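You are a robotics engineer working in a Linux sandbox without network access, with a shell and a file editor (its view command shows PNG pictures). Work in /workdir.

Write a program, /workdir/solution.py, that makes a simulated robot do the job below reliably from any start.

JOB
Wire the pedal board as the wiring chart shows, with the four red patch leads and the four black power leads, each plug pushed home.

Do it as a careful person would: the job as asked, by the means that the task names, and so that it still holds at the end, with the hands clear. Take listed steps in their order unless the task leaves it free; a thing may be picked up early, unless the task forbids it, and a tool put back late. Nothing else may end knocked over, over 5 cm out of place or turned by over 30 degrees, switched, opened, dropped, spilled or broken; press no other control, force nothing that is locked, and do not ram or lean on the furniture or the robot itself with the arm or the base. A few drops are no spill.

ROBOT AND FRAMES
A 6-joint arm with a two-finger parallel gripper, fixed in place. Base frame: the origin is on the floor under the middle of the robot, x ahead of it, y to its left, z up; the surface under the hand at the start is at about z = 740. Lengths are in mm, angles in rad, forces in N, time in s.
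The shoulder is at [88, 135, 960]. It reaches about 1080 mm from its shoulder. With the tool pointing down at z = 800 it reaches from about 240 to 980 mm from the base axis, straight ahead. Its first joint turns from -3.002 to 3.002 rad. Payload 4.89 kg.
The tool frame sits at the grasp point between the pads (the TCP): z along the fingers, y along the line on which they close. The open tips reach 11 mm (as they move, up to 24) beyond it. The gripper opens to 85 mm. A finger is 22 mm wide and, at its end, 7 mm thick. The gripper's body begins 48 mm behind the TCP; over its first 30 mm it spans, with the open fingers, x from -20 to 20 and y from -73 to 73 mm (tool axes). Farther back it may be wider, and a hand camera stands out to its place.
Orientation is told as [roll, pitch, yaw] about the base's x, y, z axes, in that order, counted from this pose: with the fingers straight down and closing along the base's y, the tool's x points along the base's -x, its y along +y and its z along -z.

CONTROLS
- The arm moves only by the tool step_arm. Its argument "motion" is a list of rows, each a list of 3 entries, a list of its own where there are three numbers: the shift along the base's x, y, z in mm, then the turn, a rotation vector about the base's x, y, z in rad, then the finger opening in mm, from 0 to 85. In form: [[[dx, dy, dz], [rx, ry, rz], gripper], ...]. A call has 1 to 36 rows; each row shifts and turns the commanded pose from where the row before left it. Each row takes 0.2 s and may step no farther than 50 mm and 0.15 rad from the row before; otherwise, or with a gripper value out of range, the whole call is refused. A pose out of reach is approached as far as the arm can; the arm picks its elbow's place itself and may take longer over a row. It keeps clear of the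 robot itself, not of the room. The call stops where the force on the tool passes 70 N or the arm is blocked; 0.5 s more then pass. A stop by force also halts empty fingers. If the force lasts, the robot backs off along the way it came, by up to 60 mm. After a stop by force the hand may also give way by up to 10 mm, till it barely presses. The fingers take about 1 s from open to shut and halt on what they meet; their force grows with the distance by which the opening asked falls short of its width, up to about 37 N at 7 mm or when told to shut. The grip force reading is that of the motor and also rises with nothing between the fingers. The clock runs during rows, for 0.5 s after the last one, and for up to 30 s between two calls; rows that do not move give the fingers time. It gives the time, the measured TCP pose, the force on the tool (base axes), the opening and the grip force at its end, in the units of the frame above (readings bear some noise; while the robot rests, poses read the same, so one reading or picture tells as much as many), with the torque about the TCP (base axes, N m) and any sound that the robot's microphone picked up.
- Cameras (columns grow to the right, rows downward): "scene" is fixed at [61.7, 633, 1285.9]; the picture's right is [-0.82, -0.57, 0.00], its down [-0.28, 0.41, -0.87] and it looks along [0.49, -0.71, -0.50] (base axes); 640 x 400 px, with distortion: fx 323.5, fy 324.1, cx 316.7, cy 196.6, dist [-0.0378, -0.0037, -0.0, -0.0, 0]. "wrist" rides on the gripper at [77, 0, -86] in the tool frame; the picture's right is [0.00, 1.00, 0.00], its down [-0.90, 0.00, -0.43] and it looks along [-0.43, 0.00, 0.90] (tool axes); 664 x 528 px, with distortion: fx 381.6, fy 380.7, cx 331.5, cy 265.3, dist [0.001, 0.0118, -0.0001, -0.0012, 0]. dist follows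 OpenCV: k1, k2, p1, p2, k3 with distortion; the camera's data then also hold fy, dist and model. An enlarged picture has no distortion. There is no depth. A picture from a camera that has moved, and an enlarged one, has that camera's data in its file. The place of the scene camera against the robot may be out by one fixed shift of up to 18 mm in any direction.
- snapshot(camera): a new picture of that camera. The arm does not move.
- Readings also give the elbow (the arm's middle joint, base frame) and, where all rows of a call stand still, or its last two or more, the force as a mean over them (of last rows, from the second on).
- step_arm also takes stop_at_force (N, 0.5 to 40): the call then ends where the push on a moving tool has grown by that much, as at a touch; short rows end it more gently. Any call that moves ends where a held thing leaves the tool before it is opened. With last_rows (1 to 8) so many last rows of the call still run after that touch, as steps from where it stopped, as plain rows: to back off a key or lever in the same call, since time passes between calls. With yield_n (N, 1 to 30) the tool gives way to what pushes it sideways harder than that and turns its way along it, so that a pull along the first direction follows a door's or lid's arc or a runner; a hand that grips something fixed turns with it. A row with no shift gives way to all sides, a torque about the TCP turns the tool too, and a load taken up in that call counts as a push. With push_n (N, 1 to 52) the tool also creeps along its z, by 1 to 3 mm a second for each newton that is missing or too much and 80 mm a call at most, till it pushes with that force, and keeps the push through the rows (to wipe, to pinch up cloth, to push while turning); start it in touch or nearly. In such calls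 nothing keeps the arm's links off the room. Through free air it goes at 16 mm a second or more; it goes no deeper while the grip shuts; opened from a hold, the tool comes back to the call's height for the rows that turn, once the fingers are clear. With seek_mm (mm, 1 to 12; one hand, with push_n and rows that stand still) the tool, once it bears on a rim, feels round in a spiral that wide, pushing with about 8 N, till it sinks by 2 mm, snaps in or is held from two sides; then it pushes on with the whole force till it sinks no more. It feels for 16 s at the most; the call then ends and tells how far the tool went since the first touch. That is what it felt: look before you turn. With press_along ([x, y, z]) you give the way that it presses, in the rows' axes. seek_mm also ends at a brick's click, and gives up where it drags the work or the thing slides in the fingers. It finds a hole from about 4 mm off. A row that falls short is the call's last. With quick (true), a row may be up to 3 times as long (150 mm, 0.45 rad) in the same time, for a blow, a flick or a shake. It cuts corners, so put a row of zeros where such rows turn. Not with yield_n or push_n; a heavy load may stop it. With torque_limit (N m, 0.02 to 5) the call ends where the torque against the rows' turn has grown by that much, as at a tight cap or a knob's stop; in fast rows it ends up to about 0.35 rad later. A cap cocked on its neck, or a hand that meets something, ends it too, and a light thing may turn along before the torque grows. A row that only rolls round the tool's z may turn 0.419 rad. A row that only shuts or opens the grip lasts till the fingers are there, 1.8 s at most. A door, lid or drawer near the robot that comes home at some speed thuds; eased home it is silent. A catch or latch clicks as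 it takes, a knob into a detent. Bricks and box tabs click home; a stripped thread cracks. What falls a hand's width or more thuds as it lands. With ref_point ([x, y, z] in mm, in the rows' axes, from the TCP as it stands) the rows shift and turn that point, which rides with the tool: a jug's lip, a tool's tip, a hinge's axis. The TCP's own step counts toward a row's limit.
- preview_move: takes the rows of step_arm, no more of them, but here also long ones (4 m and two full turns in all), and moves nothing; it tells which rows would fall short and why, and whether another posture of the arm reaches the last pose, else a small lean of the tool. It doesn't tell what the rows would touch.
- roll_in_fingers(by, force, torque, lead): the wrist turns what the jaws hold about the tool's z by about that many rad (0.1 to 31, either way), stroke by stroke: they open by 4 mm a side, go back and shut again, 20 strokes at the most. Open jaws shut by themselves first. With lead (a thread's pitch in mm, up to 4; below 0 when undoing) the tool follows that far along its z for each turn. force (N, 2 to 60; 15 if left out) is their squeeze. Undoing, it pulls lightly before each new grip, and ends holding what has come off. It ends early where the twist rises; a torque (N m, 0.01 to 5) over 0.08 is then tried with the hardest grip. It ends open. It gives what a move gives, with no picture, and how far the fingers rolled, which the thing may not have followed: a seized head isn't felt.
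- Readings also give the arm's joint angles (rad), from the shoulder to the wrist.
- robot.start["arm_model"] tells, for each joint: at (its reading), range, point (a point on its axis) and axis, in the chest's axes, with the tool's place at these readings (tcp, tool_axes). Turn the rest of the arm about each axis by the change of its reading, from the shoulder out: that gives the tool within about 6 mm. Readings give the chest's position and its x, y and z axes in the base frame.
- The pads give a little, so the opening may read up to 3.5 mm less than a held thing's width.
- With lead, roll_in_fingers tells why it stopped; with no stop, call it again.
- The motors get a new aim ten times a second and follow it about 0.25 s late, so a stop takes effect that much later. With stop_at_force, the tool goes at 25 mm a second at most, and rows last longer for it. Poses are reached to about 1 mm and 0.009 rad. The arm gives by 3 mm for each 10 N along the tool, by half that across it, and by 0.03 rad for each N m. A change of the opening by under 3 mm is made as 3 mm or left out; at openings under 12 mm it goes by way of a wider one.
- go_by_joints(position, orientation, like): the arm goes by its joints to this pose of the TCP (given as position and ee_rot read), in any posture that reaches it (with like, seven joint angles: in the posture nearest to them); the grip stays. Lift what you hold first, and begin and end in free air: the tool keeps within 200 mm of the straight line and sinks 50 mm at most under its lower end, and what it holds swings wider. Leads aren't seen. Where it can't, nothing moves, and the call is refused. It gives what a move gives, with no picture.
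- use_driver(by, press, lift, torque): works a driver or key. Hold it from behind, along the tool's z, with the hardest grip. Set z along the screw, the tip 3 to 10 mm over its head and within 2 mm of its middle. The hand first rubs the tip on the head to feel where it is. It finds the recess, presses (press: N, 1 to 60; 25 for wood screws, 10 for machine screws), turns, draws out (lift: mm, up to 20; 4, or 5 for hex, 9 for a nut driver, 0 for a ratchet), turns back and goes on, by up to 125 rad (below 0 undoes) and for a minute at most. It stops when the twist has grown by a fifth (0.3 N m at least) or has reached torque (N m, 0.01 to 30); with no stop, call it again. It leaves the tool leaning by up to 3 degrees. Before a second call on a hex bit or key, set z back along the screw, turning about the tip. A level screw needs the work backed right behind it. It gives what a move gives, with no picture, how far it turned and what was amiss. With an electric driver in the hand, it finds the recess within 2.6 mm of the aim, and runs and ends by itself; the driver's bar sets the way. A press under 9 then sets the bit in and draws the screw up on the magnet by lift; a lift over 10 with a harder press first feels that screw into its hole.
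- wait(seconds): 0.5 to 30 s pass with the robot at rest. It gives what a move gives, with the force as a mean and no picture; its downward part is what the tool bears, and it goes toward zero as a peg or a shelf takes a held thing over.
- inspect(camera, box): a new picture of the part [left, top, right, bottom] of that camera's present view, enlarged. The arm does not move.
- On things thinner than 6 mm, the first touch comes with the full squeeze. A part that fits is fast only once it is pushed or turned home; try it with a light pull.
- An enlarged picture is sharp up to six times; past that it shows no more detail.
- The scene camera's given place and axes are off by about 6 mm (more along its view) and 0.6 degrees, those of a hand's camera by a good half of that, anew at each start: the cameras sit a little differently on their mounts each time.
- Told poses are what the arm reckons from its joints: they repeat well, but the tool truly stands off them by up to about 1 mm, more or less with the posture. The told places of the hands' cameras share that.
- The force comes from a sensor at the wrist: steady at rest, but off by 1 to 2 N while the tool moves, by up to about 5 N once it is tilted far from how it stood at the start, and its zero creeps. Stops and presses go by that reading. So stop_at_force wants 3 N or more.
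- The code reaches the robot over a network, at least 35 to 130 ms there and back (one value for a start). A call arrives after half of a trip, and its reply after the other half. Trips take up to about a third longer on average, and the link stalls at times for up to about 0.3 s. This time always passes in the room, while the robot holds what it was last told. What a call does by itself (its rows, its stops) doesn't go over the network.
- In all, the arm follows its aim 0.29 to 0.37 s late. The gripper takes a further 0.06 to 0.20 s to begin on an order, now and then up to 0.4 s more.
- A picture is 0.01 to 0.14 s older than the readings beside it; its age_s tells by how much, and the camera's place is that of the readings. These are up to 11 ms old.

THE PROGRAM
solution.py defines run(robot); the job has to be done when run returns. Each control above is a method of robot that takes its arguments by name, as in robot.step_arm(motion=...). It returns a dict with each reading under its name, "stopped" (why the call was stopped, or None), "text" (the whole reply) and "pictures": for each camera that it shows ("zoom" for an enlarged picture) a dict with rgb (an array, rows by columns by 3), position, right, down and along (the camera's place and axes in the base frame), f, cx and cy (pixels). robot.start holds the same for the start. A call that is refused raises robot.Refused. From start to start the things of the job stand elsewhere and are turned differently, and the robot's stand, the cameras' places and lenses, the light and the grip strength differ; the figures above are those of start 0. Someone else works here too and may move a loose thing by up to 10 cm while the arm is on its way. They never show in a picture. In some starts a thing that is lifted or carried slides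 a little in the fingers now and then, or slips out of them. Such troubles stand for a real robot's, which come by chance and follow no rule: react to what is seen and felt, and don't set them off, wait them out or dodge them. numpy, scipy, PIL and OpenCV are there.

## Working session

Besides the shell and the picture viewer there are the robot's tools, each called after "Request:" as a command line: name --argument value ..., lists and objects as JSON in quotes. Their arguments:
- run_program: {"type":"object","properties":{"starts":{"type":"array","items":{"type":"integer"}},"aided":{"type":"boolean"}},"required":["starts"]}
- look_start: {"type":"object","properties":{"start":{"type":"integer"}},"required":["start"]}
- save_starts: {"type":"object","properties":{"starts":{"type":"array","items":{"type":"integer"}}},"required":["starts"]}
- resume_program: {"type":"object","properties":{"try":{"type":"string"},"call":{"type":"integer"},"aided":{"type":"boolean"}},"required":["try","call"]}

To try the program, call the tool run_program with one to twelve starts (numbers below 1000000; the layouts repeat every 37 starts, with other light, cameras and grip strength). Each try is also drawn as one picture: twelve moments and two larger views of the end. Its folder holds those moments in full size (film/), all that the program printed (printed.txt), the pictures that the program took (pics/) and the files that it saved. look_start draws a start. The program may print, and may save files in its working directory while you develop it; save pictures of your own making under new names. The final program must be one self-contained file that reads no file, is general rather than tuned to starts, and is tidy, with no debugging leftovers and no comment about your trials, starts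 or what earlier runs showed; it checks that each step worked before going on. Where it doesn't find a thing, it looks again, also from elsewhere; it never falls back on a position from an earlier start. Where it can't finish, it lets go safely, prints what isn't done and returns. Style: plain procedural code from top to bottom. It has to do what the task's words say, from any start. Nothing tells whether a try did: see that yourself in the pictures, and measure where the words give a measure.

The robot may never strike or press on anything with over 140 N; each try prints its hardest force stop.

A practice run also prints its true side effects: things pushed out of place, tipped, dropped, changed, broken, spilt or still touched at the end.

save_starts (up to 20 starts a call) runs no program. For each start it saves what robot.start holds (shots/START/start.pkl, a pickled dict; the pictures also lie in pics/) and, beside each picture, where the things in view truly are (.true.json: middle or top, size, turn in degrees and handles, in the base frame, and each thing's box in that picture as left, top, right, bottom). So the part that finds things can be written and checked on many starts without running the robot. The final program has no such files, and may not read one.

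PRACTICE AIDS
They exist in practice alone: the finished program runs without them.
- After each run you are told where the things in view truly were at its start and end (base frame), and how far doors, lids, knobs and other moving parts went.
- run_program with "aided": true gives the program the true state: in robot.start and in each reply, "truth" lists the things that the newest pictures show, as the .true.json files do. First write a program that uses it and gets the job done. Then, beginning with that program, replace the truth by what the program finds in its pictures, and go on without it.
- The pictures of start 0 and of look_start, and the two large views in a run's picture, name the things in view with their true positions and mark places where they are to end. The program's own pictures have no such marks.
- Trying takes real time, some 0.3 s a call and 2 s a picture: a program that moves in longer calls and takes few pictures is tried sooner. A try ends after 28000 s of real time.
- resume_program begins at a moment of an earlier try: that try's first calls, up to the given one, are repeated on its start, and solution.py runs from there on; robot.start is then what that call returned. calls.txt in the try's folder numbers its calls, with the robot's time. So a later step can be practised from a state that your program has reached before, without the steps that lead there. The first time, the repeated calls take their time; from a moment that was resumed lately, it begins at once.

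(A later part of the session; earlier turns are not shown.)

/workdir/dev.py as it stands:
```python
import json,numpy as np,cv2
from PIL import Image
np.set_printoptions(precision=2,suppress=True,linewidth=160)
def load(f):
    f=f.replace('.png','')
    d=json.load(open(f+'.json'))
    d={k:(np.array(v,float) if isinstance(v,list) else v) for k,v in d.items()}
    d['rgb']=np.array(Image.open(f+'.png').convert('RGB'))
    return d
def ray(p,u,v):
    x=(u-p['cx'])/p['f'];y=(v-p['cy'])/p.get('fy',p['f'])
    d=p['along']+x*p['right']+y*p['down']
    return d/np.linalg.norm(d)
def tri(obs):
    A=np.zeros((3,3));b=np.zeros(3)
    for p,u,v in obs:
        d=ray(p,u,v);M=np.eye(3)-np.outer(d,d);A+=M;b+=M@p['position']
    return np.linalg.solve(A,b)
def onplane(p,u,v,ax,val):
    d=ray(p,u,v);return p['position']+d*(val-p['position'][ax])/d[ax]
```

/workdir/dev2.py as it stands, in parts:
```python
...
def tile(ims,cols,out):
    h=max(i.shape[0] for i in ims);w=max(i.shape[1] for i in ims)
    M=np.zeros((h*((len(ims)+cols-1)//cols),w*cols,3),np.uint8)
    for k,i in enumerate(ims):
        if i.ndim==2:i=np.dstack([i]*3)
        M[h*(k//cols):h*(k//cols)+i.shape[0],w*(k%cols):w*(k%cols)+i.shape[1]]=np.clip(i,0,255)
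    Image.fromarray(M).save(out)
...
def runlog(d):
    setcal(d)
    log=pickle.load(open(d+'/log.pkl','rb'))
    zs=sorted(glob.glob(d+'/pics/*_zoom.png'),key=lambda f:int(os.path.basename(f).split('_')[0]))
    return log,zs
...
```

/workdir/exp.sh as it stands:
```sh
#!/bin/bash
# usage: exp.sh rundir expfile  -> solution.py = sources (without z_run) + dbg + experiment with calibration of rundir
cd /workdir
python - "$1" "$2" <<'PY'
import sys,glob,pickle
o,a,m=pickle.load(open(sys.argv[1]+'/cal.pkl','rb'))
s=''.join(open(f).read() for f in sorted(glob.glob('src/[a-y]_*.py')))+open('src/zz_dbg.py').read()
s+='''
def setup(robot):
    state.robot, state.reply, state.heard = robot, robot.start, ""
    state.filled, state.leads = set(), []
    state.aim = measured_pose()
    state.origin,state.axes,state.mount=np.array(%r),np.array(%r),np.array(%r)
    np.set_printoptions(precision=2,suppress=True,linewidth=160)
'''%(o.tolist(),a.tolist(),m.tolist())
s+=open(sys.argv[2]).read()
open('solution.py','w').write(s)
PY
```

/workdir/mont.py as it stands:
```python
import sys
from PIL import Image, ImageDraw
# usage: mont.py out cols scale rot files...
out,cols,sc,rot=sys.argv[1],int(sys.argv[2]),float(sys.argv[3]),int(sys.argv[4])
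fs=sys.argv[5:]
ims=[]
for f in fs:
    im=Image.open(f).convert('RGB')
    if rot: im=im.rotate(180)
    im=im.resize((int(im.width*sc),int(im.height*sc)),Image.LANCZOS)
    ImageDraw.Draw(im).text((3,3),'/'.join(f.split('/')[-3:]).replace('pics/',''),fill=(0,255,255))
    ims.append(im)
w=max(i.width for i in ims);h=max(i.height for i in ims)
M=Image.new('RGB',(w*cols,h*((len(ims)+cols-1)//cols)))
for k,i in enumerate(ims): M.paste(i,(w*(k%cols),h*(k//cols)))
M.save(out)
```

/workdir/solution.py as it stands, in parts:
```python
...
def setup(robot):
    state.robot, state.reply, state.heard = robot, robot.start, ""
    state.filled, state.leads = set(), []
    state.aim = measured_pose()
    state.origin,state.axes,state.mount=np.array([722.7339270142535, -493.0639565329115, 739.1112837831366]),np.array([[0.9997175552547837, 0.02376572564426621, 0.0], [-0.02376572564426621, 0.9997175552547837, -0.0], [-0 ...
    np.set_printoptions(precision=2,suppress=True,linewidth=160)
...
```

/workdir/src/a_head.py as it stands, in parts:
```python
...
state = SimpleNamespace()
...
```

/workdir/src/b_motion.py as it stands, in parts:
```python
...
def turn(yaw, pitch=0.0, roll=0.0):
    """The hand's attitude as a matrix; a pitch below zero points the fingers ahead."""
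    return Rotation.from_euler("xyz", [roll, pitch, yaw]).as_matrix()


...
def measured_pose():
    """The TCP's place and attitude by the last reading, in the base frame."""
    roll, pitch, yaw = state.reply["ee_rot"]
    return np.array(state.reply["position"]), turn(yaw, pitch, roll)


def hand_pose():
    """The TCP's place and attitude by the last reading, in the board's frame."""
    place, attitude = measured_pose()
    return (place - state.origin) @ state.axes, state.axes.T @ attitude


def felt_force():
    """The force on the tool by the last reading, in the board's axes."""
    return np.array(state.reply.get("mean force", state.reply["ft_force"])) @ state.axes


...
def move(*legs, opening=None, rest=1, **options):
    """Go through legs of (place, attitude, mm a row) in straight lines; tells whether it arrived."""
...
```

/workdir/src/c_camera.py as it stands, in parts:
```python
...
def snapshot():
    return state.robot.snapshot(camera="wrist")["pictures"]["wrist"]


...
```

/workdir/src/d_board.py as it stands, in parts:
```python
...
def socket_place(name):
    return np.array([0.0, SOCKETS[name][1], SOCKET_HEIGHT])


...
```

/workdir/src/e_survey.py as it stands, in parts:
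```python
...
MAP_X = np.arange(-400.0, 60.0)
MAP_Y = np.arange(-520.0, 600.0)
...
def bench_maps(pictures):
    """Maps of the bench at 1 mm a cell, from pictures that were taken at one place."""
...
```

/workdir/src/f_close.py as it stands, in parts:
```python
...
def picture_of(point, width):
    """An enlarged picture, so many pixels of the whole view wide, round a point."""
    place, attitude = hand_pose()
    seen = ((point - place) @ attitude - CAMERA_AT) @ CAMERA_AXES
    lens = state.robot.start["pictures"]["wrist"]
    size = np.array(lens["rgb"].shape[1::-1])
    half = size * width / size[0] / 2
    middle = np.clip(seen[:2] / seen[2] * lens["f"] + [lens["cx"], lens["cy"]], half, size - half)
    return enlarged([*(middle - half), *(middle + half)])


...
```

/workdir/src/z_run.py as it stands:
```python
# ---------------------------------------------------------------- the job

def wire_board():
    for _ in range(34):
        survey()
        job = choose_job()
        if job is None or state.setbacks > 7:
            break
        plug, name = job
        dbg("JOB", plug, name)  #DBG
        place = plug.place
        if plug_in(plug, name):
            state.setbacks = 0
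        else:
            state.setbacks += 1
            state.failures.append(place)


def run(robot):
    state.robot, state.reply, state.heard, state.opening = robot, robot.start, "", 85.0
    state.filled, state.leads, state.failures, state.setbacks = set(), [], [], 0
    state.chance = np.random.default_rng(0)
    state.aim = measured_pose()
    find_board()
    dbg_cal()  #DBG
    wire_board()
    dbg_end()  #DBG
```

```bash
cd /workdir && sed -i 's/    lens = state.robot.start\["pictures"\]\["wrist"\]/    lens = state.lens/' src/f_close.py && sed -i 's/    state.aim = measured_pose()\n    find_board/X/' src/z_run.py && python - <<'E'
s=open('/workdir/src/z_run.py').read()
s=s.replace("    state.aim = measured_pose()\n","    state.aim, state.lens = measured_pose(), robot.start[\"pictures\"][\"wrist\"]\n")
open('/workdir/src/z_run.py','w').write(s)
s=open('/workdir/exp.sh').read()
s=s.replace("    state.aim = measured_pose()\n","    state.aim = measured_pose(); state.lens=snapshot()\n    state.failures, state.setbacks, state.chance = [], 0, np.random.default_rng(0)\n")
open('/workdir/exp.sh','w').write(s)
E
grep -n "DELAY OUT" -B3 -A16 runs/015_start1/log.txt | tail -40; sed -n 318,335p runs/015_start1/calls.txt | cut -c1-200; cat runs/018_start1/calls.txt | tail -12 | cut -c1-250; ./exp.sh runs/015_start1 /tmp/e1.py
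```

```text
182-  604 p84 rim [-9.91  0.62  0.27] [ 0.1 -0.2  0.5]
183-  608 p84 seek [1.2  0.38 1.47] [-7.68  0.72  0.84] snap stopped in row 3: it sank and bears again, or is held from two sides; the commanded pose is now the measured one
184-  615 p86 SURVEY 14 8 (5 9 4 3 21 21 15 12) .
185:  615 p86 JOB <red [-130.3  334.2    7. ] y-0.47 p0.00 > DELAY OUT
186-  623 p88 close <red [-130.3  334.2    7. ] y-0.47 p0.00 > <red [-130.   333.7    8.1] y-0.49 p-0.02 > 0.69
187-  623 p88 crowded -15.73
188-  629 p88 down 0.00 [ 0. -0.  0.] [-0.36 -0.33 -0.44] [ 0.31 -0.49 -0.1 ] False
189-  631 p88 grip 14.00 33.80 [ 0.49 -0.47 -0.1 ]
190-  631 p89 held0 red ([-148.73  343.13   26.29] ..) ([ 16.88   0.   -21.98] ..)
191-  639 p89 carried 0.00 True 14.00 [-0.2 -0.1 -1. ] None
192-  639 p90 held1 red ([-56.92 251.18  74.49] ..) ([ 16.88   0.   -21.98] ..)
193-  641 p90 before [-33.48   0.23   0.18] [ 0.02 -0.7  -0.7 ] False
194:  646 p90 push DELAY OUT [-11.27   0.16   0.28] [ 6.09  0.34 -1.  ] (0.04 0.24 0.02)  True
195:  648 p90 push DELAY OUT [-10.28   0.29   0.28] [ 1.69  0.24 -0.4 ] (0.04 0.28 0.02)  True
196:  650 p90 push DELAY OUT [-9.77  0.1   0.38] [ 1.9  -0.15 -0.4 ] (0.11 0.25 -0.02)  True
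197:  652 p90 push DELAY OUT [-8.18  0.54  0.08] [ 1.7  -0.06 -0.6 ] (0.12 0.32 0.03)  True
198:  653 p90 push DELAY OUT [-5.48  0.4   0.08] [ 4.94 -1.48 -0.5 ] (0.13 0.21 0.03)  True
199-  661 p92 SURVEY 15 8 (5 9 3 4 19 21 15 12) .
200-  661 p92 JOB <red [-75.6 377.9   7. ] y0.86 p0.00 > AMP IN
201-  669 p94 close <red [-75.6 377.9   7. ] y0.86 p0.00 > <red [-76.9 376.8   7.3] y0.85 p-0.00 > 0.79
202-  669 p94 crowded -30.00
203-  676 p94 down 0.00 [0. 0. 0.] [-0.35 -0.42 -0.1 ] [ 0.82 -0.78  0.4 ] False
204-  677 p94 grip 14.00 33.50 [ 0.79 -0.68  0.59]
205-  677 p95 held0 red ([-91.32 360.4   26.79] ..) ([ 17.     0.   -23.79] ..)
206-  682 p95 carried 0.00 True 14.00 [ 0.42 -0.69 -0.6 ] None
207-  682 p96 held1 red ([-58.3  321.87  76.29] ..) ([ 17.     0.   -23.79] ..)
208-  684 p96 before [-34.22   0.22  -0.2 ] [ 0.61 -0.59 -0.1 ] False
209-  691 p96 push AMP IN [1.18 0.36 0.5 ] [-17.89  -0.74   3.19] (0.12 0.24 -0.01) snap False
210-  699 p98 SURVEY 16 8 (3 5 10 4 20 21 15 12) .
211-  699 p98 END 16
318 624.9 s step_arm
319 629.2 s step_arm
320 630.9 s step_arm
321 631.0 s inspect
322 639.3 s step_arm
323 639.4 s inspect
324 641.2 s step_arm
325 643.4 s step_arm
326 646.2 s step_arm
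327 647.9 s step_arm
328 649.6 s step_arm
329 651.6 s step_arm
330 653.4 s step_arm
331 654.5 s step_arm
332 656.2 s step_arm
333 658.0 s step_arm
334 660.9 s step_arm
335 661.0 s inspect
323 639.4 s inspect
324 641.2 s step_arm
325 643.4 s step_arm
326 645.3 s step_arm
327 648.5 s step_arm
328 649.6 s step_arm
329 651.1 s step_arm
330 653.1 s step_arm
331 654.8 s step_arm
332 656.2 s step_arm
333 657.5 s step_arm
334 658.9 s step_arm
```

Request:
resume_program --try "015_start1" --call 325 --aided true

```text
start 1: the program ran to its end; ended at 730 s after 59 calls; force stops 0; side effects: none; picture: runs/019_start1/film.png
truly, at the start (base frame, mm): red patch lead middle [525.0, -763.0, 743.0]; red patch plug middle [629.0, -762.0, 747.0], turned -78.0 degrees; red patch plug middle [620.0, -721.0, 747.0], turned -78.0 degrees; black power lead middle [499.0, -590.0, 743.0]; black power plug middle [580.0, -648.0, 746.0], turned -114.0 degrees; black power plug middle [595.0, -609.0, 746.0], turned -112.0 degrees; black power lead middle [567.0, -569.0, 742.0]; black power plug middle [665.0, -586.0, 746.0], turned -87.0 degrees; black power plug middle [662.0, -544.0, 746.0], turned -87.0 degrees; red patch lead middle [552.0, -450.0, 743.0]; red patch plug middle [646.0, -492.0, 747.0], turned -102.0 degrees; red patch plug middle [655.0, -451.0, 747.0], turned -102.0 degrees; black power lead middle [572.0, -385.0, 742.0]; black power plug middle [667.0, -413.0, 746.0], turned -95.0 degrees; black power plug middle [670.0, -372.0, 746.0], turned -95.0 degrees; red patch lead middle [517.0, -293.0, 743.0]
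truly, at the end (base frame, mm): red patch lead middle [614.0, -658.0, 764.0]; red patch plug middle [714.0, -682.0, 775.0], turned -91.0 degrees; red patch plug middle [715.0, -640.0, 775.0], turned -91.0 degrees; black power lead middle [621.0, -621.0, 761.0]; black power plug middle [705.0, -712.0, 775.0], turned -92.0 degrees; black power plug middle [709.0, -538.0, 775.0], turned -91.0 degrees; black power lead middle [615.0, -557.0, 758.0]; black power plug middle [707.0, -608.0, 775.0], turned -92.0 degrees; black power plug middle [710.0, -508.0, 775.0], turned -91.0 degrees; red patch lead middle [628.0, -491.0, 762.0]; red patch plug middle [716.0, -577.0, 775.0], turned -92.0 degrees; red patch plug middle [720.0, -408.0, 775.0], turned -91.0 degrees; black power lead middle [628.0, -365.0, 762.0]; black power plug middle [711.0, -447.0, 775.0], turned -92.0 degrees; black power plug middle [715.0, -273.0, 775.0], turned -89.0 degrees; red patch lead middle [626.0, -345.0, 763.0]
in [12.    0.29 -0.1 ] [-8.62  0.9   0.9 ] 14.0  646 
press [15.39  0.47  0.5 ] [-15.04   1.23   2.21] 14.0  649 
["joints allow a turn about the tool's z of: [3.491, -2.443]", 'chest position: [-0.3, 0.2, 960.1]', 'chest axes: [[1.0, 0.0, 0.0005], [0.0, 1.0, -0.0001], [-0.0005, 0.0001, 1.0]]']
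rest [15.39  0.47  0.5 ] [-17.53   0.93   2.59] 14.0  650 
back2 [15.4   0.37  0.5 ] [-12.89   1.64   3.55] 14.0  651 
True
pulled [-7.41  0.32 -0.1 ] [ 0.68  1.48 -0.22] 14.0  673 
True
pulled [-2.    0.05 -0.3 ] [ 6.3  -0.15  0.06] 11.5  686 
sleeve [0. 0. 0.] [-0.    0.17 -0.04] 14.0  700 
press [9.89 0.44 0.5 ] [-12.43   0.75   3.8 ] 14.0  703 
sleeve [0. 0. 0.] [ 1.12 -0.99  0.63] 7.7  715 
press [ 2.51 -0.44  0.  ] [-18.09   1.67   2.33] 7.7  718
```

```bash
cd /workdir && ls runs/019_start1 runs/019_start1/pics | head -60; python mont.py /tmp/m.png 6 0.42 1 $(ls runs/019_start1/pics/*zoom.png | sort -V)
```

```text
runs/019_start1:
calls.txt
film
film.png
log.txt
pics
printed.txt
solution.py

runs/019_start1/pics:
373_wrist.json
373_wrist.png
383_zoom.json
383_zoom.png
384_zoom.json
384_zoom.png
385_zoom.json
385_zoom.png
387_zoom.json
387_zoom.png
388_zoom.json
388_zoom.png
389_zoom.json
389_zoom.png
404_zoom.json
404_zoom.png
405_zoom.json
405_zoom.png
406_zoom.json
406_zoom.png
408_zoom.json
408_zoom.png
409_zoom.json
409_zoom.png
410_zoom.json
410_zoom.png
427_zoom.json
427_zoom.png
428_zoom.json
428_zoom.png
429_zoom.json
429_zoom.png
431_zoom.json
431_zoom.png
432_zoom.json
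432_zoom.png
433_zoom.json
433_zoom.png
```

View /tmp/m.png

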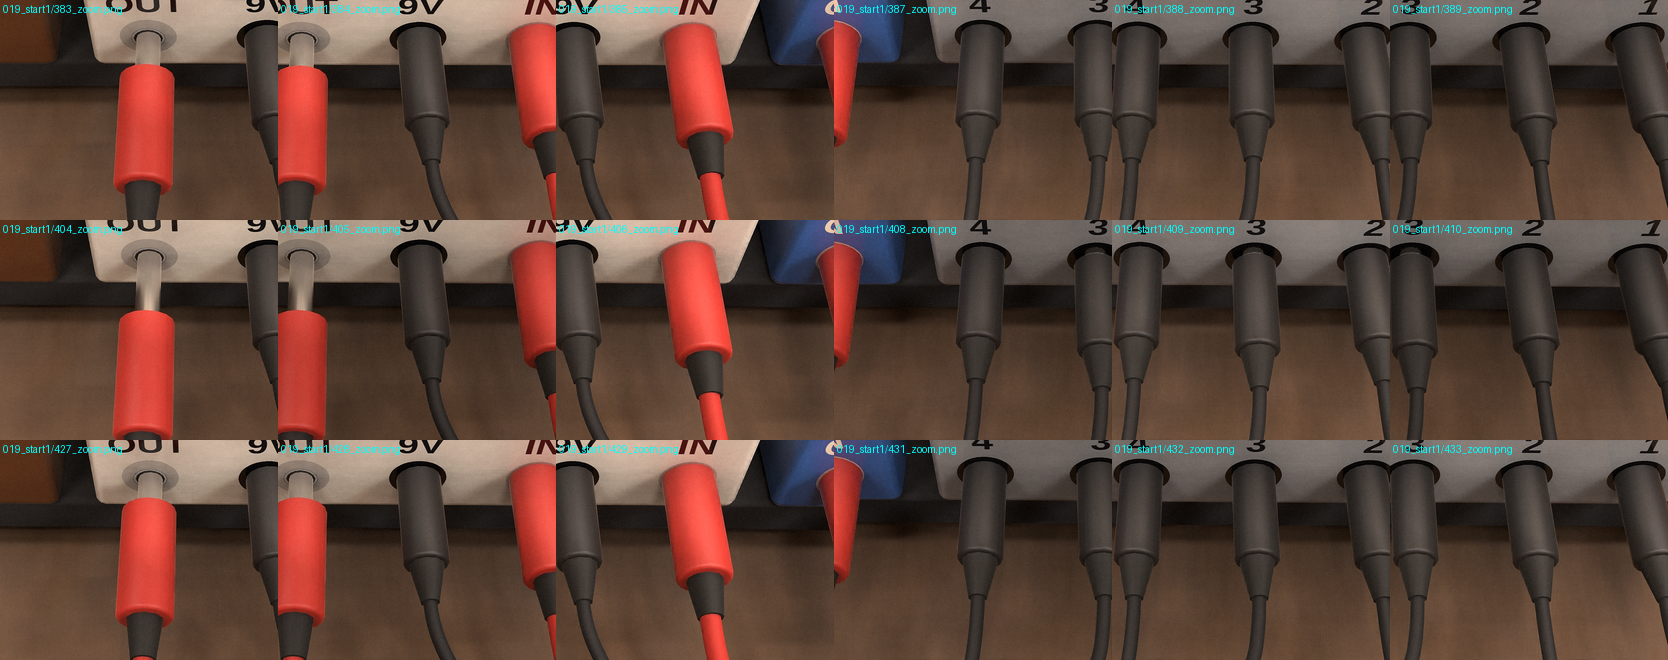

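```bash
cd /workdir && python - <<'E'
import pickle,glob,numpy as np
from types import SimpleNamespace
for d in sorted(glob.glob('runs/015*')):
    log=pickle.load(open(d+'/log.pkl','rb'));o=''
    for e in log:
        if e[1]=='JOB' and e[2].kind=='red': o+='\n  %-10s'%e[3];red=True
        elif e[1]=='JOB': red=False
        elif e[1]=='close' and red: o+=' p%.2f'%e[3].pitch
        elif e[1]=='seek' and red: o+=' seek(%.0f,%.1f,%.1f)'%tuple(e[2])
        elif e[1]=='push' and red: o+=' %.1f[%.0f %.0f %.0f]%s'%(e[3][0],*e[4],'*' if 'snap' in e[6] else '')
    print(d,o)
E
```

```text
runs/015_start1 
  PHASE OUT  p-0.02 -9.1[0 -0 -0] -8.6[-0 0 -1] -6.2[5 -1 -1] -0.5[6 -1 -1]* 1.4[-22 6 0]*
  CHORUS IN  p-0.02 -7.8[3 0 -2] -6.2[3 0 -1] -2.3[8 -0 -2] 1.0[-19 5 2]*
  DELAY IN   p-0.02 -10.3[-0 -1 -1] -9.4[-1 -1 -0] -6.4[6 -1 -2] 1.4[-17 4 2]*
  CHORUS OUT p-0.02 -5.6[4 0 -1] -2.6[4 0 -1] 1.4[-17 4 1]*
  PHASE IN   p-0.01 -10.3[3 -0 -0] -9.7[1 0 2] -9.7[-2 3 2] -6.3[4 -0 1] 0.5[3 0 2]*
  DRIVE OUT  p-0.02 -9.3[2 -0 -1] -8.2[1 2 -0] -6.7[2 2 0] -0.2[3 2 0] 1.7[-19 11 1]*
  DELAY OUT  p-0.02 -11.3[6 0 -1] -10.3[2 0 -0] -9.8[2 -0 -0] -8.2[2 -0 -1] -5.5[5 -1 -0]
  AMP IN     p-0.00 1.2[-18 -1 3]*
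runs/015_start2 
  DELAY IN   p-0.01 1.6[-18 1 2]*
  CHORUS OUT p-0.04 2.2[-18 2 -0]*
  PHASE OUT  p-0.01 -9.6[0 -0 0] -9.3[0 0 -1] -8.7[-1 1 -1] 0.3[7 -2 -2]* 1.7[-18 2 2]*
  CHORUS IN  p0.01 1.5[-17 1 1]*
  DELAY OUT  p-0.02 1.9[-17 2 3]*
  AMP IN     p0.00 1.3[-18 1 3]*
  DRIVE OUT  p-0.01 1.4[-16 3 2]*
  PHASE IN   p-0.07
  PHASE IN   p-0.06
  PHASE IN   p-0.08
  PHASE IN   p-0.07
  PHASE IN   p-0.05
  PHASE IN   p-0.04
  PHASE IN   p-0.05
  PHASE IN   p-0.02 -10.2[-1 0 -0] -8.7[2 -1 -1] -5.6[2 -0 -1] -0.2[-22 4 3]*
runs/015_start3 
  CHORUS OUT p-0.01 2.2[-16 4 1]*
  DELAY IN   p-0.02 -4.7[3 1 -2] -0.7[6 -0 -2] 1.9[-16 2 2]*
  PHASE OUT  p-0.01 -4.3[10 -2 -4] -0.7[-12 6 -1] 0.5[-12 5 -2]*
  CHORUS IN  p-0.01 1.1[-19 3 2]*
  PHASE IN   p-0.03 1.3[-18 4 1]*
  DRIVE OUT  p0.00 2.2[-14 5 0]*
  DELAY OUT  p-0.01 -8.7[-1 1 -1] -6.3[4 0 -2] 2.3[-11 3 -1]*
  AMP IN     p-0.03 seek(-1,0.3,0.6) 1.8[7 -0 -1] 1.2[-9 -1 -1] 1.2[-9 -1 -1] 1.6[-14 -1 -0] 2.8[-12 -1 -1]*
runs/015_start4 
  DELAY IN   p-0.02 -4.1[3 -3 0] 1.7[-13 -2 2]*
  CHORUS OUT p-0.03 0.1[-1 1 1]* 0.2[-2 1 1]* 0.2[-2 1 0]* 0.3[-2 1 0]* 0.4[-2 0 1]*
  PHASE OUT  p-0.01 1.6[-17 -0 2]*
  CHORUS IN  p0.00 1.9[-16 1 5]*
  PHASE IN   p-0.01 -10.1[-0 -0 1] 1.1[-17 1 3]*
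  DRIVE OUT  p-0.01 0.8[-17 2 2]*
  DELAY OUT  p-0.02 2.2[-18 -1 4]*
  AMP IN     p-0.00 2.8[-15 -1 3]*
runs/015_start5 
  DELAY IN   p-0.01 1.6[-19 -0 2]*
  CHORUS OUT p-0.02
  CHORUS OUT p-0.05
  CHORUS OUT p-0.03
  CHORUS OUT p0.00
  PHASE OUT  p-0.01 1.7[-16 2 2]*
  CHORUS IN  p0.01 2.1[-15 -1 -0]*
  DRIVE OUT  p-0.01 1.9[-15 2 2]*
  PHASE IN   p-0.02
  PHASE IN   p-0.04
  PHASE IN   p-0.05
  PHASE IN   p-0.04
  DELAY OUT  p-0.02 1.4[-18 -1 3]*
  AMP IN     p0.01 1.6[-16 -0 3]*
  CHORUS OUT p-0.03
  CHORUS OUT p-0.04
  PHASE IN   p-0.09
  CHORUS OUT p-0.03
  CHORUS OUT p-0.01
  PHASE IN   p-0.03
  PHASE IN   p-0.04
  CHORUS OUT p-0.04
runs/015_start7 
  DELAY IN   p-0.01 0.8[-2 -1 -0]* 0.9[-1 -1 -1]* 1.0[-2 0 0]* 1.1[-26 -0 5]*
  CHORUS OUT p-0.03 -9.2[2 -2 -1] -7.5[3 -1 -1] 1.3[-15 -3 -1]*
  CHORUS IN  p-0.01 2.0[-18 -0 1]*
  PHASE OUT  p-0.01 0.6[-17 1 2]*
  PHASE IN   p-0.01 1.1[-17 2 1]*
  DRIVE OUT  p0.00 0.6[-19 4 4]*
  DELAY OUT  p-0.02 -9.0[-1 0 -0] -7.6[2 -1 -1] 1.0[-18 -3 1]*
  AMP IN     p-0.03 -10.1[2 -2 -2] -9.3[-2 0 -1] -6.1[6 -1 -2] 1.4[-17 -4 -1]*
runs/015_start8 
  PHASE OUT  p-0.02 1.4[-18 2 2]*
  CHORUS IN  p-0.01 -9.7[-0 -1 1] -9.0[-2 1 3] -6.5[5 -1 2] 1.4[-19 3 6]*
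  DELAY IN   p-0.02 1.7[-17 -0 2]*
  CHORUS OUT p-0.03 -9.9[0 0 1] -8.9[0 0 1] -6.4[3 -1 -0] 0.9[3 -2 -1]* 1.5[-23 1 3]*
  PHASE IN   p-0.02 -5.3[6 -3 0] -2.2[2 -1 1] 1.6[-14 3 3]*
  DRIVE OUT  p-0.02 1.1[-16 4 4]*
  DELAY OUT  p0.38
  DELAY OUT  p0.30
  DELAY OUT  p-0.01
  DELAY OUT  p-0.02
  AMP IN     p-0.02 seek(-34,-0.7,-4.7)
  DELAY OUT  p-0.04
  AMP IN     p-0.17
runs/015_start9 
  CHORUS IN  p-0.01 2.5[-13 0 1]*
  PHASE OUT  p-0.00 1.5[-17 3 3]*
  CHORUS OUT p-0.02
  CHORUS OUT p-0.01 -3.1[2 -0 -1] 1.2[3 -0 -2]* 2.4[-15 1 2]*
  DELAY IN   p-0.02 1.7[-17 2 2]*
  PHASE IN   p-0.02 0.8[-16 5 1]*
  DRIVE OUT  p-0.01 -5.5[7 -1 -2] 1.0[-10 6 0]*
  DELAY OUT  p-0.02 -6.9[1 1 -2] -5.2[2 0 -1] -1.4[4 0 -2] 2.2[-15 2 0]*
  AMP IN     p-0.02 1.9[-17 1 2]*
```

```bash
cd /workdir && cat > /tmp/e1.py <<'E'
def rep(t,p): print(t,hand_pose()[0]-p,felt_force(),np.array(state.reply['torque'])@state.axes,state.reply['width'],state.heard,(state.reply['stopped'] or '')[:60]); state.heard=''
def run(robot):
    setup(robot); state.opening=0.0
    p,a=hand_pose(); p=p+[26,0,0]
    move((p-[14,0,0],a,3),rest=2); rep('in',p)
    for x in range(-12,13,2):
        move((p+[x,0,0],a,3),rest=3); rep('x%d'%x,p)
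    move((p-[22,0,0],a,3),rest=3); rep('out',p)
    for pace in (1,3,6):
        move((p+[7,0,0],a,pace),rest=3); rep('pace%d'%pace,p)
        move((p-[22,0,0],a,3),rest=3); rep('out',p)
    for d in ([0,1.5,0],[0,-1.5,0],[0,0,1.5],[0,0,-1.5]):
        move((p+d-[22,0,0],a,3),(p+d+[7,0,0],a,2),rest=3); rep(str(d),p)
        move((p-[22,0,0],a,3),rest=3)
E
./exp.sh runs/015_start1 /tmp/e1.py
```

```text
(no output)
```

Request:
resume_program --try "015_start1" --call 325 --aided true

```text
start 1: the program ran to its end; ended at 724 s after 30 calls; force stops 0; side effects: pb plug patch3a is still touched; picture: runs/020_start1/film.png
truly, at the start (base frame, mm): red patch lead middle [525.0, -763.0, 743.0]; red patch plug middle [629.0, -762.0, 747.0], turned -78.0 degrees; red patch plug middle [620.0, -721.0, 747.0], turned -78.0 degrees; black power lead middle [499.0, -590.0, 743.0]; black power plug middle [580.0, -648.0, 746.0], turned -114.0 degrees; black power plug middle [595.0, -609.0, 746.0], turned -112.0 degrees; black power lead middle [567.0, -569.0, 742.0]; black power plug middle [665.0, -586.0, 746.0], turned -87.0 degrees; black power plug middle [662.0, -544.0, 746.0], turned -87.0 degrees; red patch lead middle [552.0, -450.0, 743.0]; red patch plug middle [646.0, -492.0, 747.0], turned -102.0 degrees; red patch plug middle [655.0, -451.0, 747.0], turned -102.0 degrees; black power lead middle [572.0, -385.0, 742.0]; black power plug middle [667.0, -413.0, 746.0], turned -95.0 degrees; black power plug middle [670.0, -372.0, 746.0], turned -95.0 degrees; red patch lead middle [517.0, -293.0, 743.0]
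truly, at the end (base frame, mm): red patch lead middle [614.0, -658.0, 763.0]; black power lead middle [621.0, -621.0, 761.0]; black power lead middle [615.0, -557.0, 758.0]; black power plug middle [710.0, -508.0, 775.0], turned -91.0 degrees; red patch lead middle [628.0, -491.0, 762.0]; red patch plug middle [721.0, -408.0, 775.0], turned -91.0 degrees; black power lead middle [628.0, -365.0, 762.0]; black power plug middle [715.0, -273.0, 775.0], turned -89.0 degrees; red patch lead middle [627.0, -345.0, 763.0]; red patch plug middle [722.0, -346.0, 775.0], turned -91.0 degrees; red patch plug middle [723.0, -304.0, 775.0], turned -91.0 degrees; black power lead middle [629.0, -393.0, 764.0]; black power plug middle [711.0, -477.0, 775.0], turned -93.0 degrees; black power plug middle [713.0, -376.0, 776.0], turned -93.0 degrees; red patch lead middle [591.0, -215.0, 753.0]; red patch plug middle [700.0, -241.0, 775.0], turned -91.0 degrees
in [-16.3    0.23   0.1 ] [-9.08  1.6   1.78] [0.12 0.25 0.08] 14.0  
x-12 [-14.11   0.38   0.1 ] [-8.75  1.41  0.66] [0.13 0.22 0.08] 14.0  
x-10 [-12.3    0.13   0.  ] [-11.08   1.65   1.49] [0.04 0.27 0.05] 14.0  
x-8 [-11.3    0.15   0.2 ] [-11.89   1.55   1.73] [0.07 0.29 0.05] 14.0  
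x-6 [-10.2    0.28   0.3 ] [-16.57   1.08   2.43] [0.06 0.4  0.04] 14.0  
x-4 [-9.5   0.29  0.6 ] [-20.5    0.62   4.74] [0.09 0.4  0.04] 14.0  
x-2 [-8.21  0.42  0.6 ] [-23.17   2.9    5.66] [0.05 0.53 0.05] 14.0  
x0 [-7.4   0.34  0.7 ] [-26.03   2.58   5.95] [0.09 0.58 0.04] 14.0  
x2 [-3.5   0.43  0.4 ] [-19.19   0.91   5.  ] [0.12 0.43 0.05] 14.0  
x4 [-1.2   0.39  0.1 ] [-18.42   1.61   3.81] [0.11 0.46 0.04] 14.0  
x6 [1.4  0.45 0.  ] [-18.45   1.99   3.21] [0.15 0.52 0.06] 14.0  
x8 [3.5 0.5 0. ] [-16.84   2.14   2.03] [0.18 0.41 0.07] 14.0 snap 
x10 [3.6 0.5 0.1] [-23.34   2.52   3.32] [0.18 0.45 0.07] 14.0  
x12 [3.7  0.51 0.2 ] [-29.37   2.06   4.27] [0.18 0.51 0.07] 14.0  
out [-21.11   0.42  -0.4 ] [ 1.2   0.01 -0.45] [0.22 0.09 0.07] 14.0 pop 
pace1 [3.2  0.39 0.  ] [-13.47   0.28   2.15] [0.13 0.24 0.04] 14.0 snap 
out [-21.11   0.42  -0.5 ] [ 0.66 -0.48 -0.29] [0.13 0.05 0.01] 14.0 pop 
pace3 [ 1.8   0.46 -0.4 ] [-18.46   0.97   2.28] [0.15 0.47 0.04] 14.0  
out [-21.4    0.01  -0.7 ] [ 0.77  1.22 -0.64] [0.12 0.01 0.05] 14.0  
pace6 [ 4.    0.51 -0.4 ] [-12.4    0.52   1.24] [0.24 0.2  0.07] 14.0 snap 
out [-21.4    0.01  -0.6 ] [ 1.09  1.3  -1.04] [0.14 0.08 0.09] 14.0 pop 
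[0, 1.5, 0] [ 4.19  0.62 -0.4 ] [-12.51  -3.89   1.19] [ 0.1   0.19 -0.06] 14.0 snap 
[0, -1.5, 0] [ 3.81  0.11 -0.5 ] [-11.83   5.39   1.35] [0.14 0.11 0.14] 14.0 popsnap 
[0, 0, 1.5] [ 4.19  0.62 -0.1 ] [-12.25   0.74  -1.95] [0.11 0.24 0.06] 14.0 popsnap 
[0, 0, -1.5] [ 2.1   0.47 -1.1 ] [-19.42   2.57   4.82] [0.14 0.43 0.11] 14.0 pop
```

```bash
cd /workdir && cat > /tmp/e1.py <<'E'
def rep(t,p): print(t,hand_pose()[0]-p,felt_force(),np.array(state.reply['torque'])@state.axes,state.heard,(state.reply['stopped'] or '')[:60]); state.heard=''
def run(robot):
    setup(robot); state.opening=0.0
    p,a=hand_pose(); p=p+[26,0,0]; s=socket_place('DELAY OUT')
    def pose(x,y,z,pitch,yaw):
        R=turn(yaw,pitch); return s+R@(p-s)+[x,y,z],R@a
    for pitch,yaw,z in [(0,0,0),(-.015,0,0),(-.03,0,0),(.015,0,0),(0,0,1.2),(-.015,0,1.2),(-.03,0,1.2),(.015,0,1.2),(0,0,2.4),(0,.02,1),(0,-.02,1),(0,0,0)]:
        move((*pose(-22,0,z,pitch,yaw),3),(*pose(-1,0,z,pitch,yaw),2),rest=3); rep(str((pitch,yaw,z)),pose(0,0,0,pitch,yaw)[0])
        move((*pose(-22,0,0,0,0),3),rest=1)
    move((*pose(-1,0,0,0,0),2),rest=3,yield_n=2); rep('yield',p); print(state.reply['text'][:600])
E
./exp.sh runs/015_start1 /tmp/e1.py
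```

```text
(no output)
```

Request:
resume_program --try "015_start1" --call 325 --aided true

```text
start 1: the program ran to its end; ended at 722 s after 26 calls; force stops 0; side effects: pb plug patch3a is still touched; picture: runs/021_start1/film.png
truly, at the start (base frame, mm): red patch lead middle [525.0, -763.0, 743.0]; red patch plug middle [629.0, -762.0, 747.0], turned -78.0 degrees; red patch plug middle [620.0, -721.0, 747.0], turned -78.0 degrees; black power lead middle [499.0, -590.0, 743.0]; black power plug middle [580.0, -648.0, 746.0], turned -114.0 degrees; black power plug middle [595.0, -609.0, 746.0], turned -112.0 degrees; black power lead middle [567.0, -569.0, 742.0]; black power plug middle [665.0, -586.0, 746.0], turned -87.0 degrees; black power plug middle [662.0, -544.0, 746.0], turned -87.0 degrees; red patch lead middle [552.0, -450.0, 743.0]; red patch plug middle [646.0, -492.0, 747.0], turned -102.0 degrees; red patch plug middle [655.0, -451.0, 747.0], turned -102.0 degrees; black power lead middle [572.0, -385.0, 742.0]; black power plug middle [667.0, -413.0, 746.0], turned -95.0 degrees; black power plug middle [670.0, -372.0, 746.0], turned -95.0 degrees; red patch lead middle [517.0, -293.0, 743.0]
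truly, at the end (base frame, mm): red patch lead middle [614.0, -658.0, 764.0]; red patch plug middle [714.0, -682.0, 775.0], turned -91.0 degrees; black power lead middle [621.0, -621.0, 761.0]; black power plug middle [709.0, -538.0, 775.0], turned -91.0 degrees; black power lead middle [615.0, -557.0, 758.0]; black power plug middle [710.0, -508.0, 775.0], turned -91.0 degrees; red patch lead middle [628.0, -491.0, 762.0]; red patch plug middle [716.0, -577.0, 775.0], turned -92.0 degrees; black power lead middle [628.0, -365.0, 762.0]; black power plug middle [715.0, -273.0, 775.0], turned -89.0 degrees; red patch lead middle [627.0, -345.0, 763.0]; red patch plug middle [722.0, -346.0, 775.0], turned -91.0 degrees; red patch plug middle [723.0, -304.0, 775.0], turned -91.0 degrees; black power lead middle [629.0, -393.0, 764.0]; black power plug middle [711.0, -477.0, 775.0], turned -93.0 degrees; black power plug middle [713.0, -376.0, 776.0], turned -93.0 degrees
(0, 0, 0) [-7.61  0.44  0.4 ] [-25.01   1.89   5.59] [0.19 0.44 0.09]  
(-0.015, 0, 0) [-7.54  0.33  0.23] [-23.01   2.54   3.41] [0.16 0.39 0.1 ]  
(-0.03, 0, 0) [-7.28  0.33  0.16] [-22.3    3.08   2.87] [0.17 0.53 0.15]  
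(0.015, 0, 0) [-3.18  0.55  0.48] [-9.81  2.08  4.05] [0.06 0.01 0.08]  
(0, 0, 1.2) [-2.6   0.36  0.4 ] [-10.01   1.49   0.37] [0.13 0.17 0.09]  
(-0.015, 0, 1.2) [-3.34  0.43  0.03] [-9.97  0.33 -2.1 ] [0.1  0.23 0.05]  
(-0.03, 0, 1.2) [-4.88  0.39  0.06] [-16.07   2.53  -0.87] [0.16 0.42 0.11]  
(0.015, 0, 1.2) [-2.88  0.56  0.28] [-11.16   1.06   1.  ] [0.12 0.19 0.05]  
(0, 0, 2.4) [-3.21  0.64  0.4 ] [-10.56   0.78  -3.45] [0.07 0.27 0.04]  
(0, 0.02, 1) [-3.7   0.46  0.2 ] [-12.46  -0.22  -0.3 ] [ 0.13  0.29 -0.13]  
(0, -0.02, 1) [-3.52  0.6   0.3 ] [-10.31   2.29  -0.61] [0.14 0.14 0.14]  
(0, 0, 0) [-3.11  0.54  0.1 ] [-10.28   2.07   1.13] [0.14 0.08 0.11]  
yield [-4.6   0.31 -0.4 ] [ 2.14  1.49 -0.87] [0.14 0.04 0.11]  
time: 721.7
position: [702.4, -241.4, 791.6]
ee_rot: [0.002, -0.213, -0.019]
ft_force: [2.3, 2.7, 0.0]
mean force: [2.17, 1.44, -0.87]
torque: [0.14, 0.04, 0.11]
width: 14.0
grip_force: 34.2
joint angles: [-0.599, 0.654, 0.0, 1.737, 2.569, 1.454, -0.567]
elbow: [278.0, -140.0, 1296.9]
joints allow a turn about the tool's z of: [3.491, -2.443]
chest position: [-0.2, 0.3, 959.9]
chest axes: [[1.0, 0.0, 0.0], [0.0, 1.0, -0.0001], [0.0, 0.0001, 1.0]]
```

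```bash
cd /workdir && python summ.py 015 && python - <<'E'
from PIL import Image
import glob
def crop(f,y0,y1):
    im=Image.open(f); x=lambda y:int(599-y-90)
    return im.crop((x(y1),0,x(y0),260))
ims=[crop('runs/015_start5/s%02d.jpg'%k,-330,330) for k in (0,3,11,15)]+[crop('runs/015_start2/s%02d.jpg'%k,-330,330) for k in (12,13)]
M=Image.new('RGB',(1320,780))
for k,i in enumerate(ims):M.paste(i,(660*(k%2),260*(k//2)))
M.save('/tmp/m.png')
E
```

```text
015_start1  0:Ph9/rim/seek 1:Su2/rim/seek 2:Su4/rim/seek 3:De9/rim/seek 4:PhO/sw---++ 5:ChI---+ 6:Su1/sw/rim/seek 7:Dr9/rim/seek 8:DeI---+ 9:ChO/sw--+ 10:PhI----+ 11:DrO----+ 12:Su3/rim/seek 13:Ch9/sw/rim/seek 14:DeO----- 15:AmI+ END16 
015_start2  0:Su4/rim/seek 1:De9/w11.0/rim/seek 2:Su1+ 3:Dr9/rim/seek 4:DeI/sw+ 5:ChO+ 6:PhO---++ 7:ChI+ 8:Su3/rim/seek 9:Ch9/rim/seek 10:DeO+ 11:AmI+ 12:Su2+ 13:Ph9/sw/rim/seek 14:DrO+ 15:PhI/ASIDEc/w7.2 16:PhI/ASIDEc/w4.2 17:PhI/ASIDEc/w4.6 18:PhI/ASIDEc/w4.6 19:PhI/ASIDEc/w4.6 20:PhI/ASIDEc/w4.6 21:PhI/ASIDE/CARRYstop 22:PhI---+ END16 
015_start3  0:ChO+ 1:DeI--+ 2:Ph9/rim/seek 3:Su2/rim/seek 4:De9/rim/seek 5:Su4/rim/seek 6:PhO--+ 7:ChI+ 8:Dr9/rim/seek 9:Su1/ASIDE 10:Su1+ 11:PhI+ 12:DrO+ 13:Su3/rim/seek 14:Ch9/rim/seek 15:DeO--+ 16:AmI/rim/seek-1----+ END16 
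015_start4  0:Ch9/rim/seek 1:Su3/rim/seek 2:DeI-+ [3:7leads] 3:ChO+++++ 4:Su1+ 5:Dr9+ 6:PhO+ 7:ChI/sw+ 8:Su2/ASIDEc/w7.5 9:Su2/ASIDE 10:Su2/rim/seek 11:Ph9/rim/seek 12:PhI-+ 13:DrO+ 14:Su4/sw 15:Su4/ASIDE 16:Su4/rim/seek 17:De9/rim/seek 18:DeO+ 19:AmI+ END16 
015_start5  0:Ph9+ 1:Su2/rim/seek 2:Ch9+ 3:Su3+ 4:DeI+ 5:ChO/ASIDEc/w4.4 6:ChO/ASIDEc/w4.4 7:ChO/ASIDEc/w4.4 8:ChO/ASIDEc/w4.4 9:PhO/sw+ 10:ChI/sw+ 11:Su1/sw+ 12:Dr9+ 13:DrO+ 14:PhI/ASIDEc/w4.4 15:PhI/ASIDEc/w4.4 16:PhI/ASIDEc/w4.4 17:PhI/ASIDEc/w4.4 18:Su4+ 19:De9/rim/seek 20:DeO+ 21:AmI+ 22:ChO/ASIDEc/w4.0 23:ChO/ASIDEc/w4.0 24:PhI/ASIDEc/w4.4 25:ChO/ASIDEc/w4.0 26:ChO/ASIDEc/w4.0 27:PhI/ASIDEc/w4.4 28:PhI/sw 29:ChO/ASIDEc/w4.0 END14 
015_start7  0:Ch9/rim/seek 1:Su3/rim/seek 2:DeI++++ 3:ChO--+ 4:Su1+ 5:Dr9/rim/seek 6:ChI/sw+ 7:PhO+ 8:Su2/sw/rim/seek 9:Ph9/rim/seek 10:PhI+ 11:DrO+ 12:Su4/rim/seek 13:De9/rim/seek 14:DeO--+ 15:AmI---+ END16 
015_start8  0:Su1/rim/seek 1:Dr9/rim/seek 2:Ch9/rim/seek 3:Su3/rim/seek 4:PhO/sw+ 5:ChI/sw---+ 6:DeI+ 7:ChO---++ 8:Su4/rim/seek 9:De9/rim/seek 10:Su2/rim/seek [11:7leads] 11:PhI--+ [12:7leads] 12:DrO+ 13:Ph9/ASIDEc/w2.4 [14:6leads] 14:DeO/fit0.30 [15:5leads] 15:DeO/fit0.33 [16:7leads] 16:DeO/CARRYstop [17:6leads] 17:DeO/CARRYstop [18:7leads] 18:AmI/rim/seek-34 [19:5leads] 19:DeO/fit0.24 [20:5leads] 20:AmI/fit0.36 [21:5leads] END13 
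015_start9  0:Su1/rim/seek 1:Dr9/ASIDEc/w2.9 2:Dr9/ASIDEc/w6.7 3:Dr9/ASIDEc/w2.9 4:Dr9/sw/rim/seek 5:Ph9/rim/seek 6:Su2/rim/seek 7:ChI+ 8:PhO/sw+ 9:Su3+ 10:Ch9+ 11:ChO/ASIDE/w6.0 12:ChO-++ 13:DeI+ 14:PhI+ 15:DrO-+ 16:Su4/rim/seek 17:De9/rim/seek 18:DeO---+ 19:AmI+ END16 
```

View /tmp/m.png

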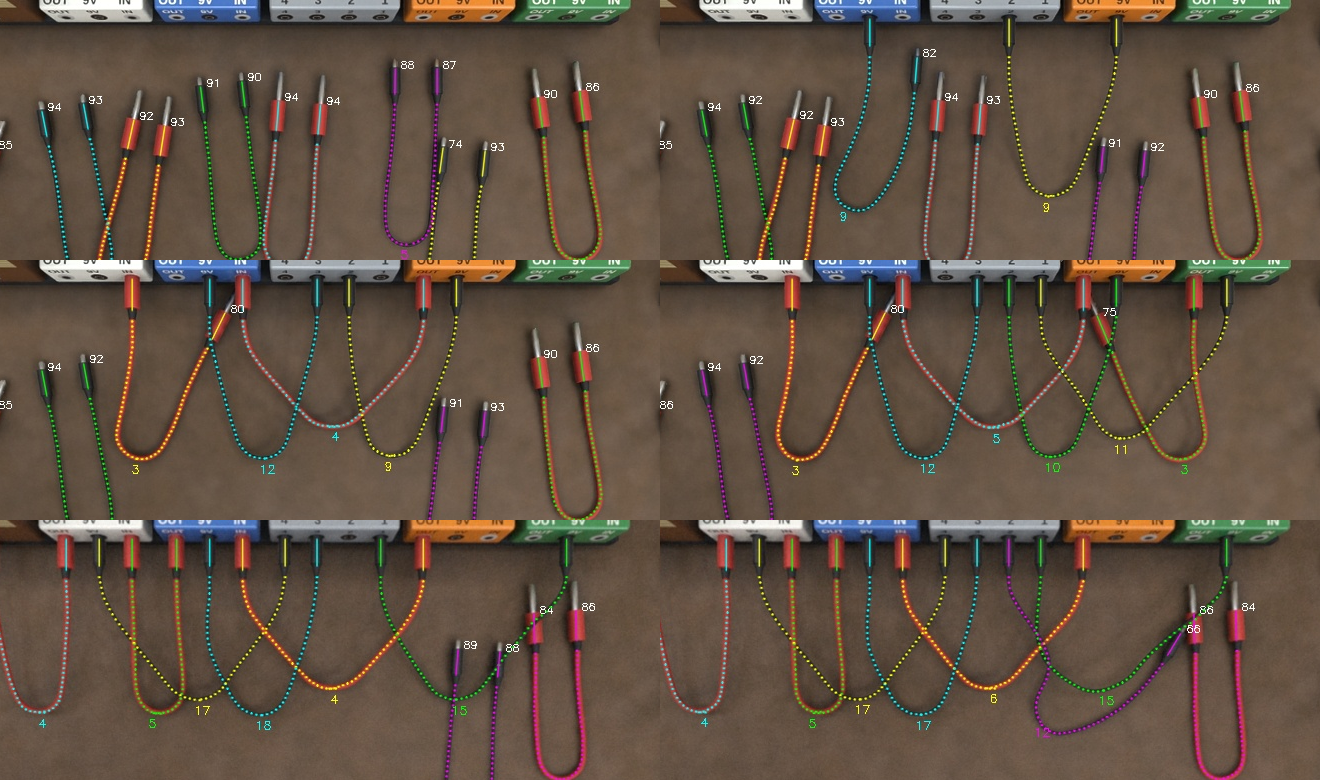

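```bash
cd /workdir && cat /tmp/scene.py; cat > /tmp/v.py <<'E'
exec(open('/workdir/dev2.py').read())
def getmaps(d,n):
    log,zs=runlog(d)
    e=[e for e in log if e[1]=='SURVEY' and e[2]==n][0]
    state.leads=e[5].old;state.filled=e[5].filled
    return bench_maps([load(z) for z in zs[e[0]-2:e[0]]])
if __name__=='__main__':
  ims=[]
  for d,n,y in (('runs/015_start8',11,-120),('runs/015_start4',3,130)):
    m=getmaps(d,n)
    sl=np.ix_((MAP_X>-110)&(MAP_X<30),(abs(MAP_Y-y)<70))
    for k in ('rgb','black','red','metal'):
        a=m[k][sl][::-1,::-1]*(255 if k!='rgb' else 100/state.bench_colour[0])
        ims.append(cv2.resize(np.float32(a),None,fx=2.6,fy=2.6,interpolation=cv2.INTER_CUBIC))
  tile(ims,4,'/tmp/m.png')
E
python /tmp/v.py
```

```text
def scene_at(point,w=150):
    if not hasattr(state,'sc'): state.sc=state.robot.snapshot(camera='scene')['pictures']['scene']
    c=state.sc
    d=state.origin+state.axes@point-np.array(c['position'])
    u=c['cx']+c['f']*(d@c['right'])/(d@c['along']);v=c['cy']+c['f']*(d@c['down'])/(d@c['along'])
    u=np.clip(u,w/2,640-w/2);v=np.clip(v,w*.31,400-w*.31)
    state.robot.inspect(camera='scene',box=[int(u-w/2),int(v-w*.31),int(u+w/2),int(v+w*.31)])
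```

View /tmp/m.png

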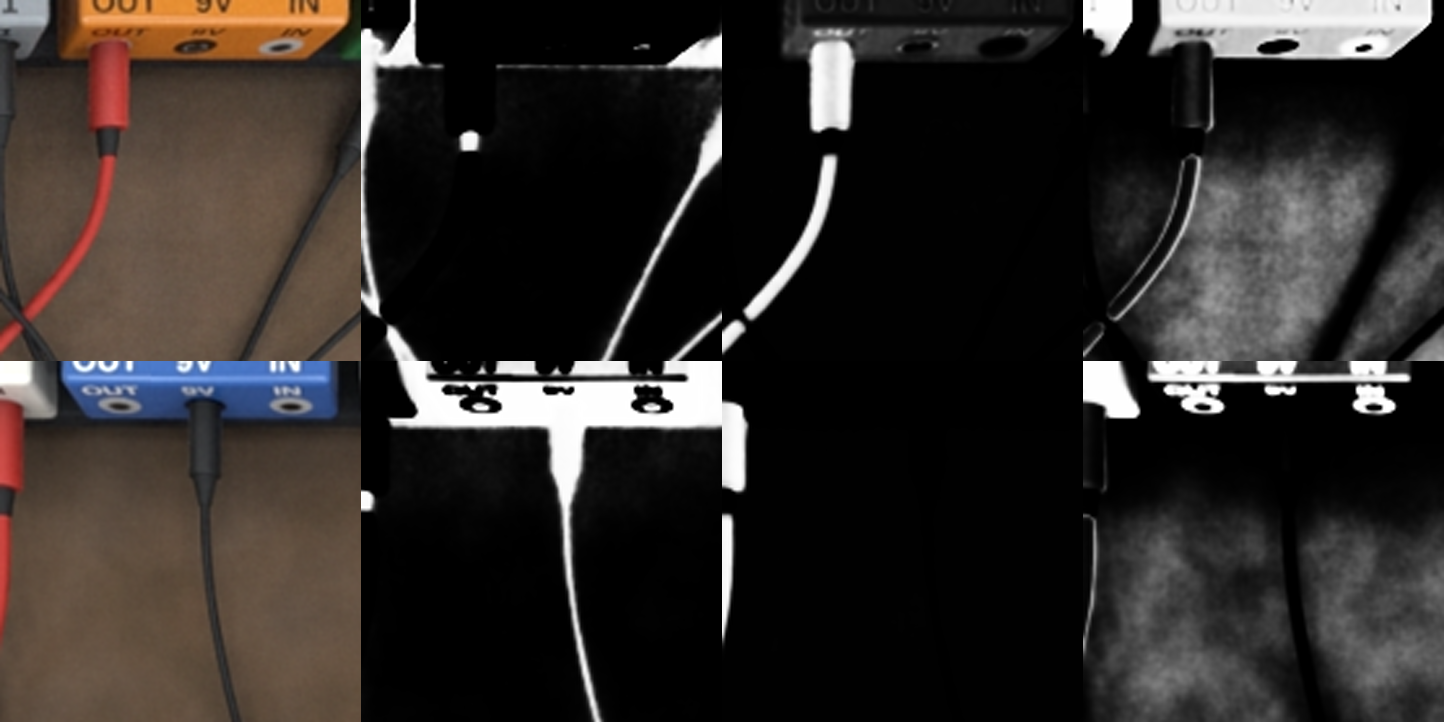

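```bash
cd /workdir && python - <<'E'
from PIL import Image
M=Image.new('RGB',(920,640))
for k,f in enumerate(('runs/015_start8/s11.jpg','runs/015_start4/s03.jpg')): M.paste(Image.open(f).crop((0,0,920,320)),(0,320*k))
M.save('/tmp/m.png')
E
```

```text
(no output)
```

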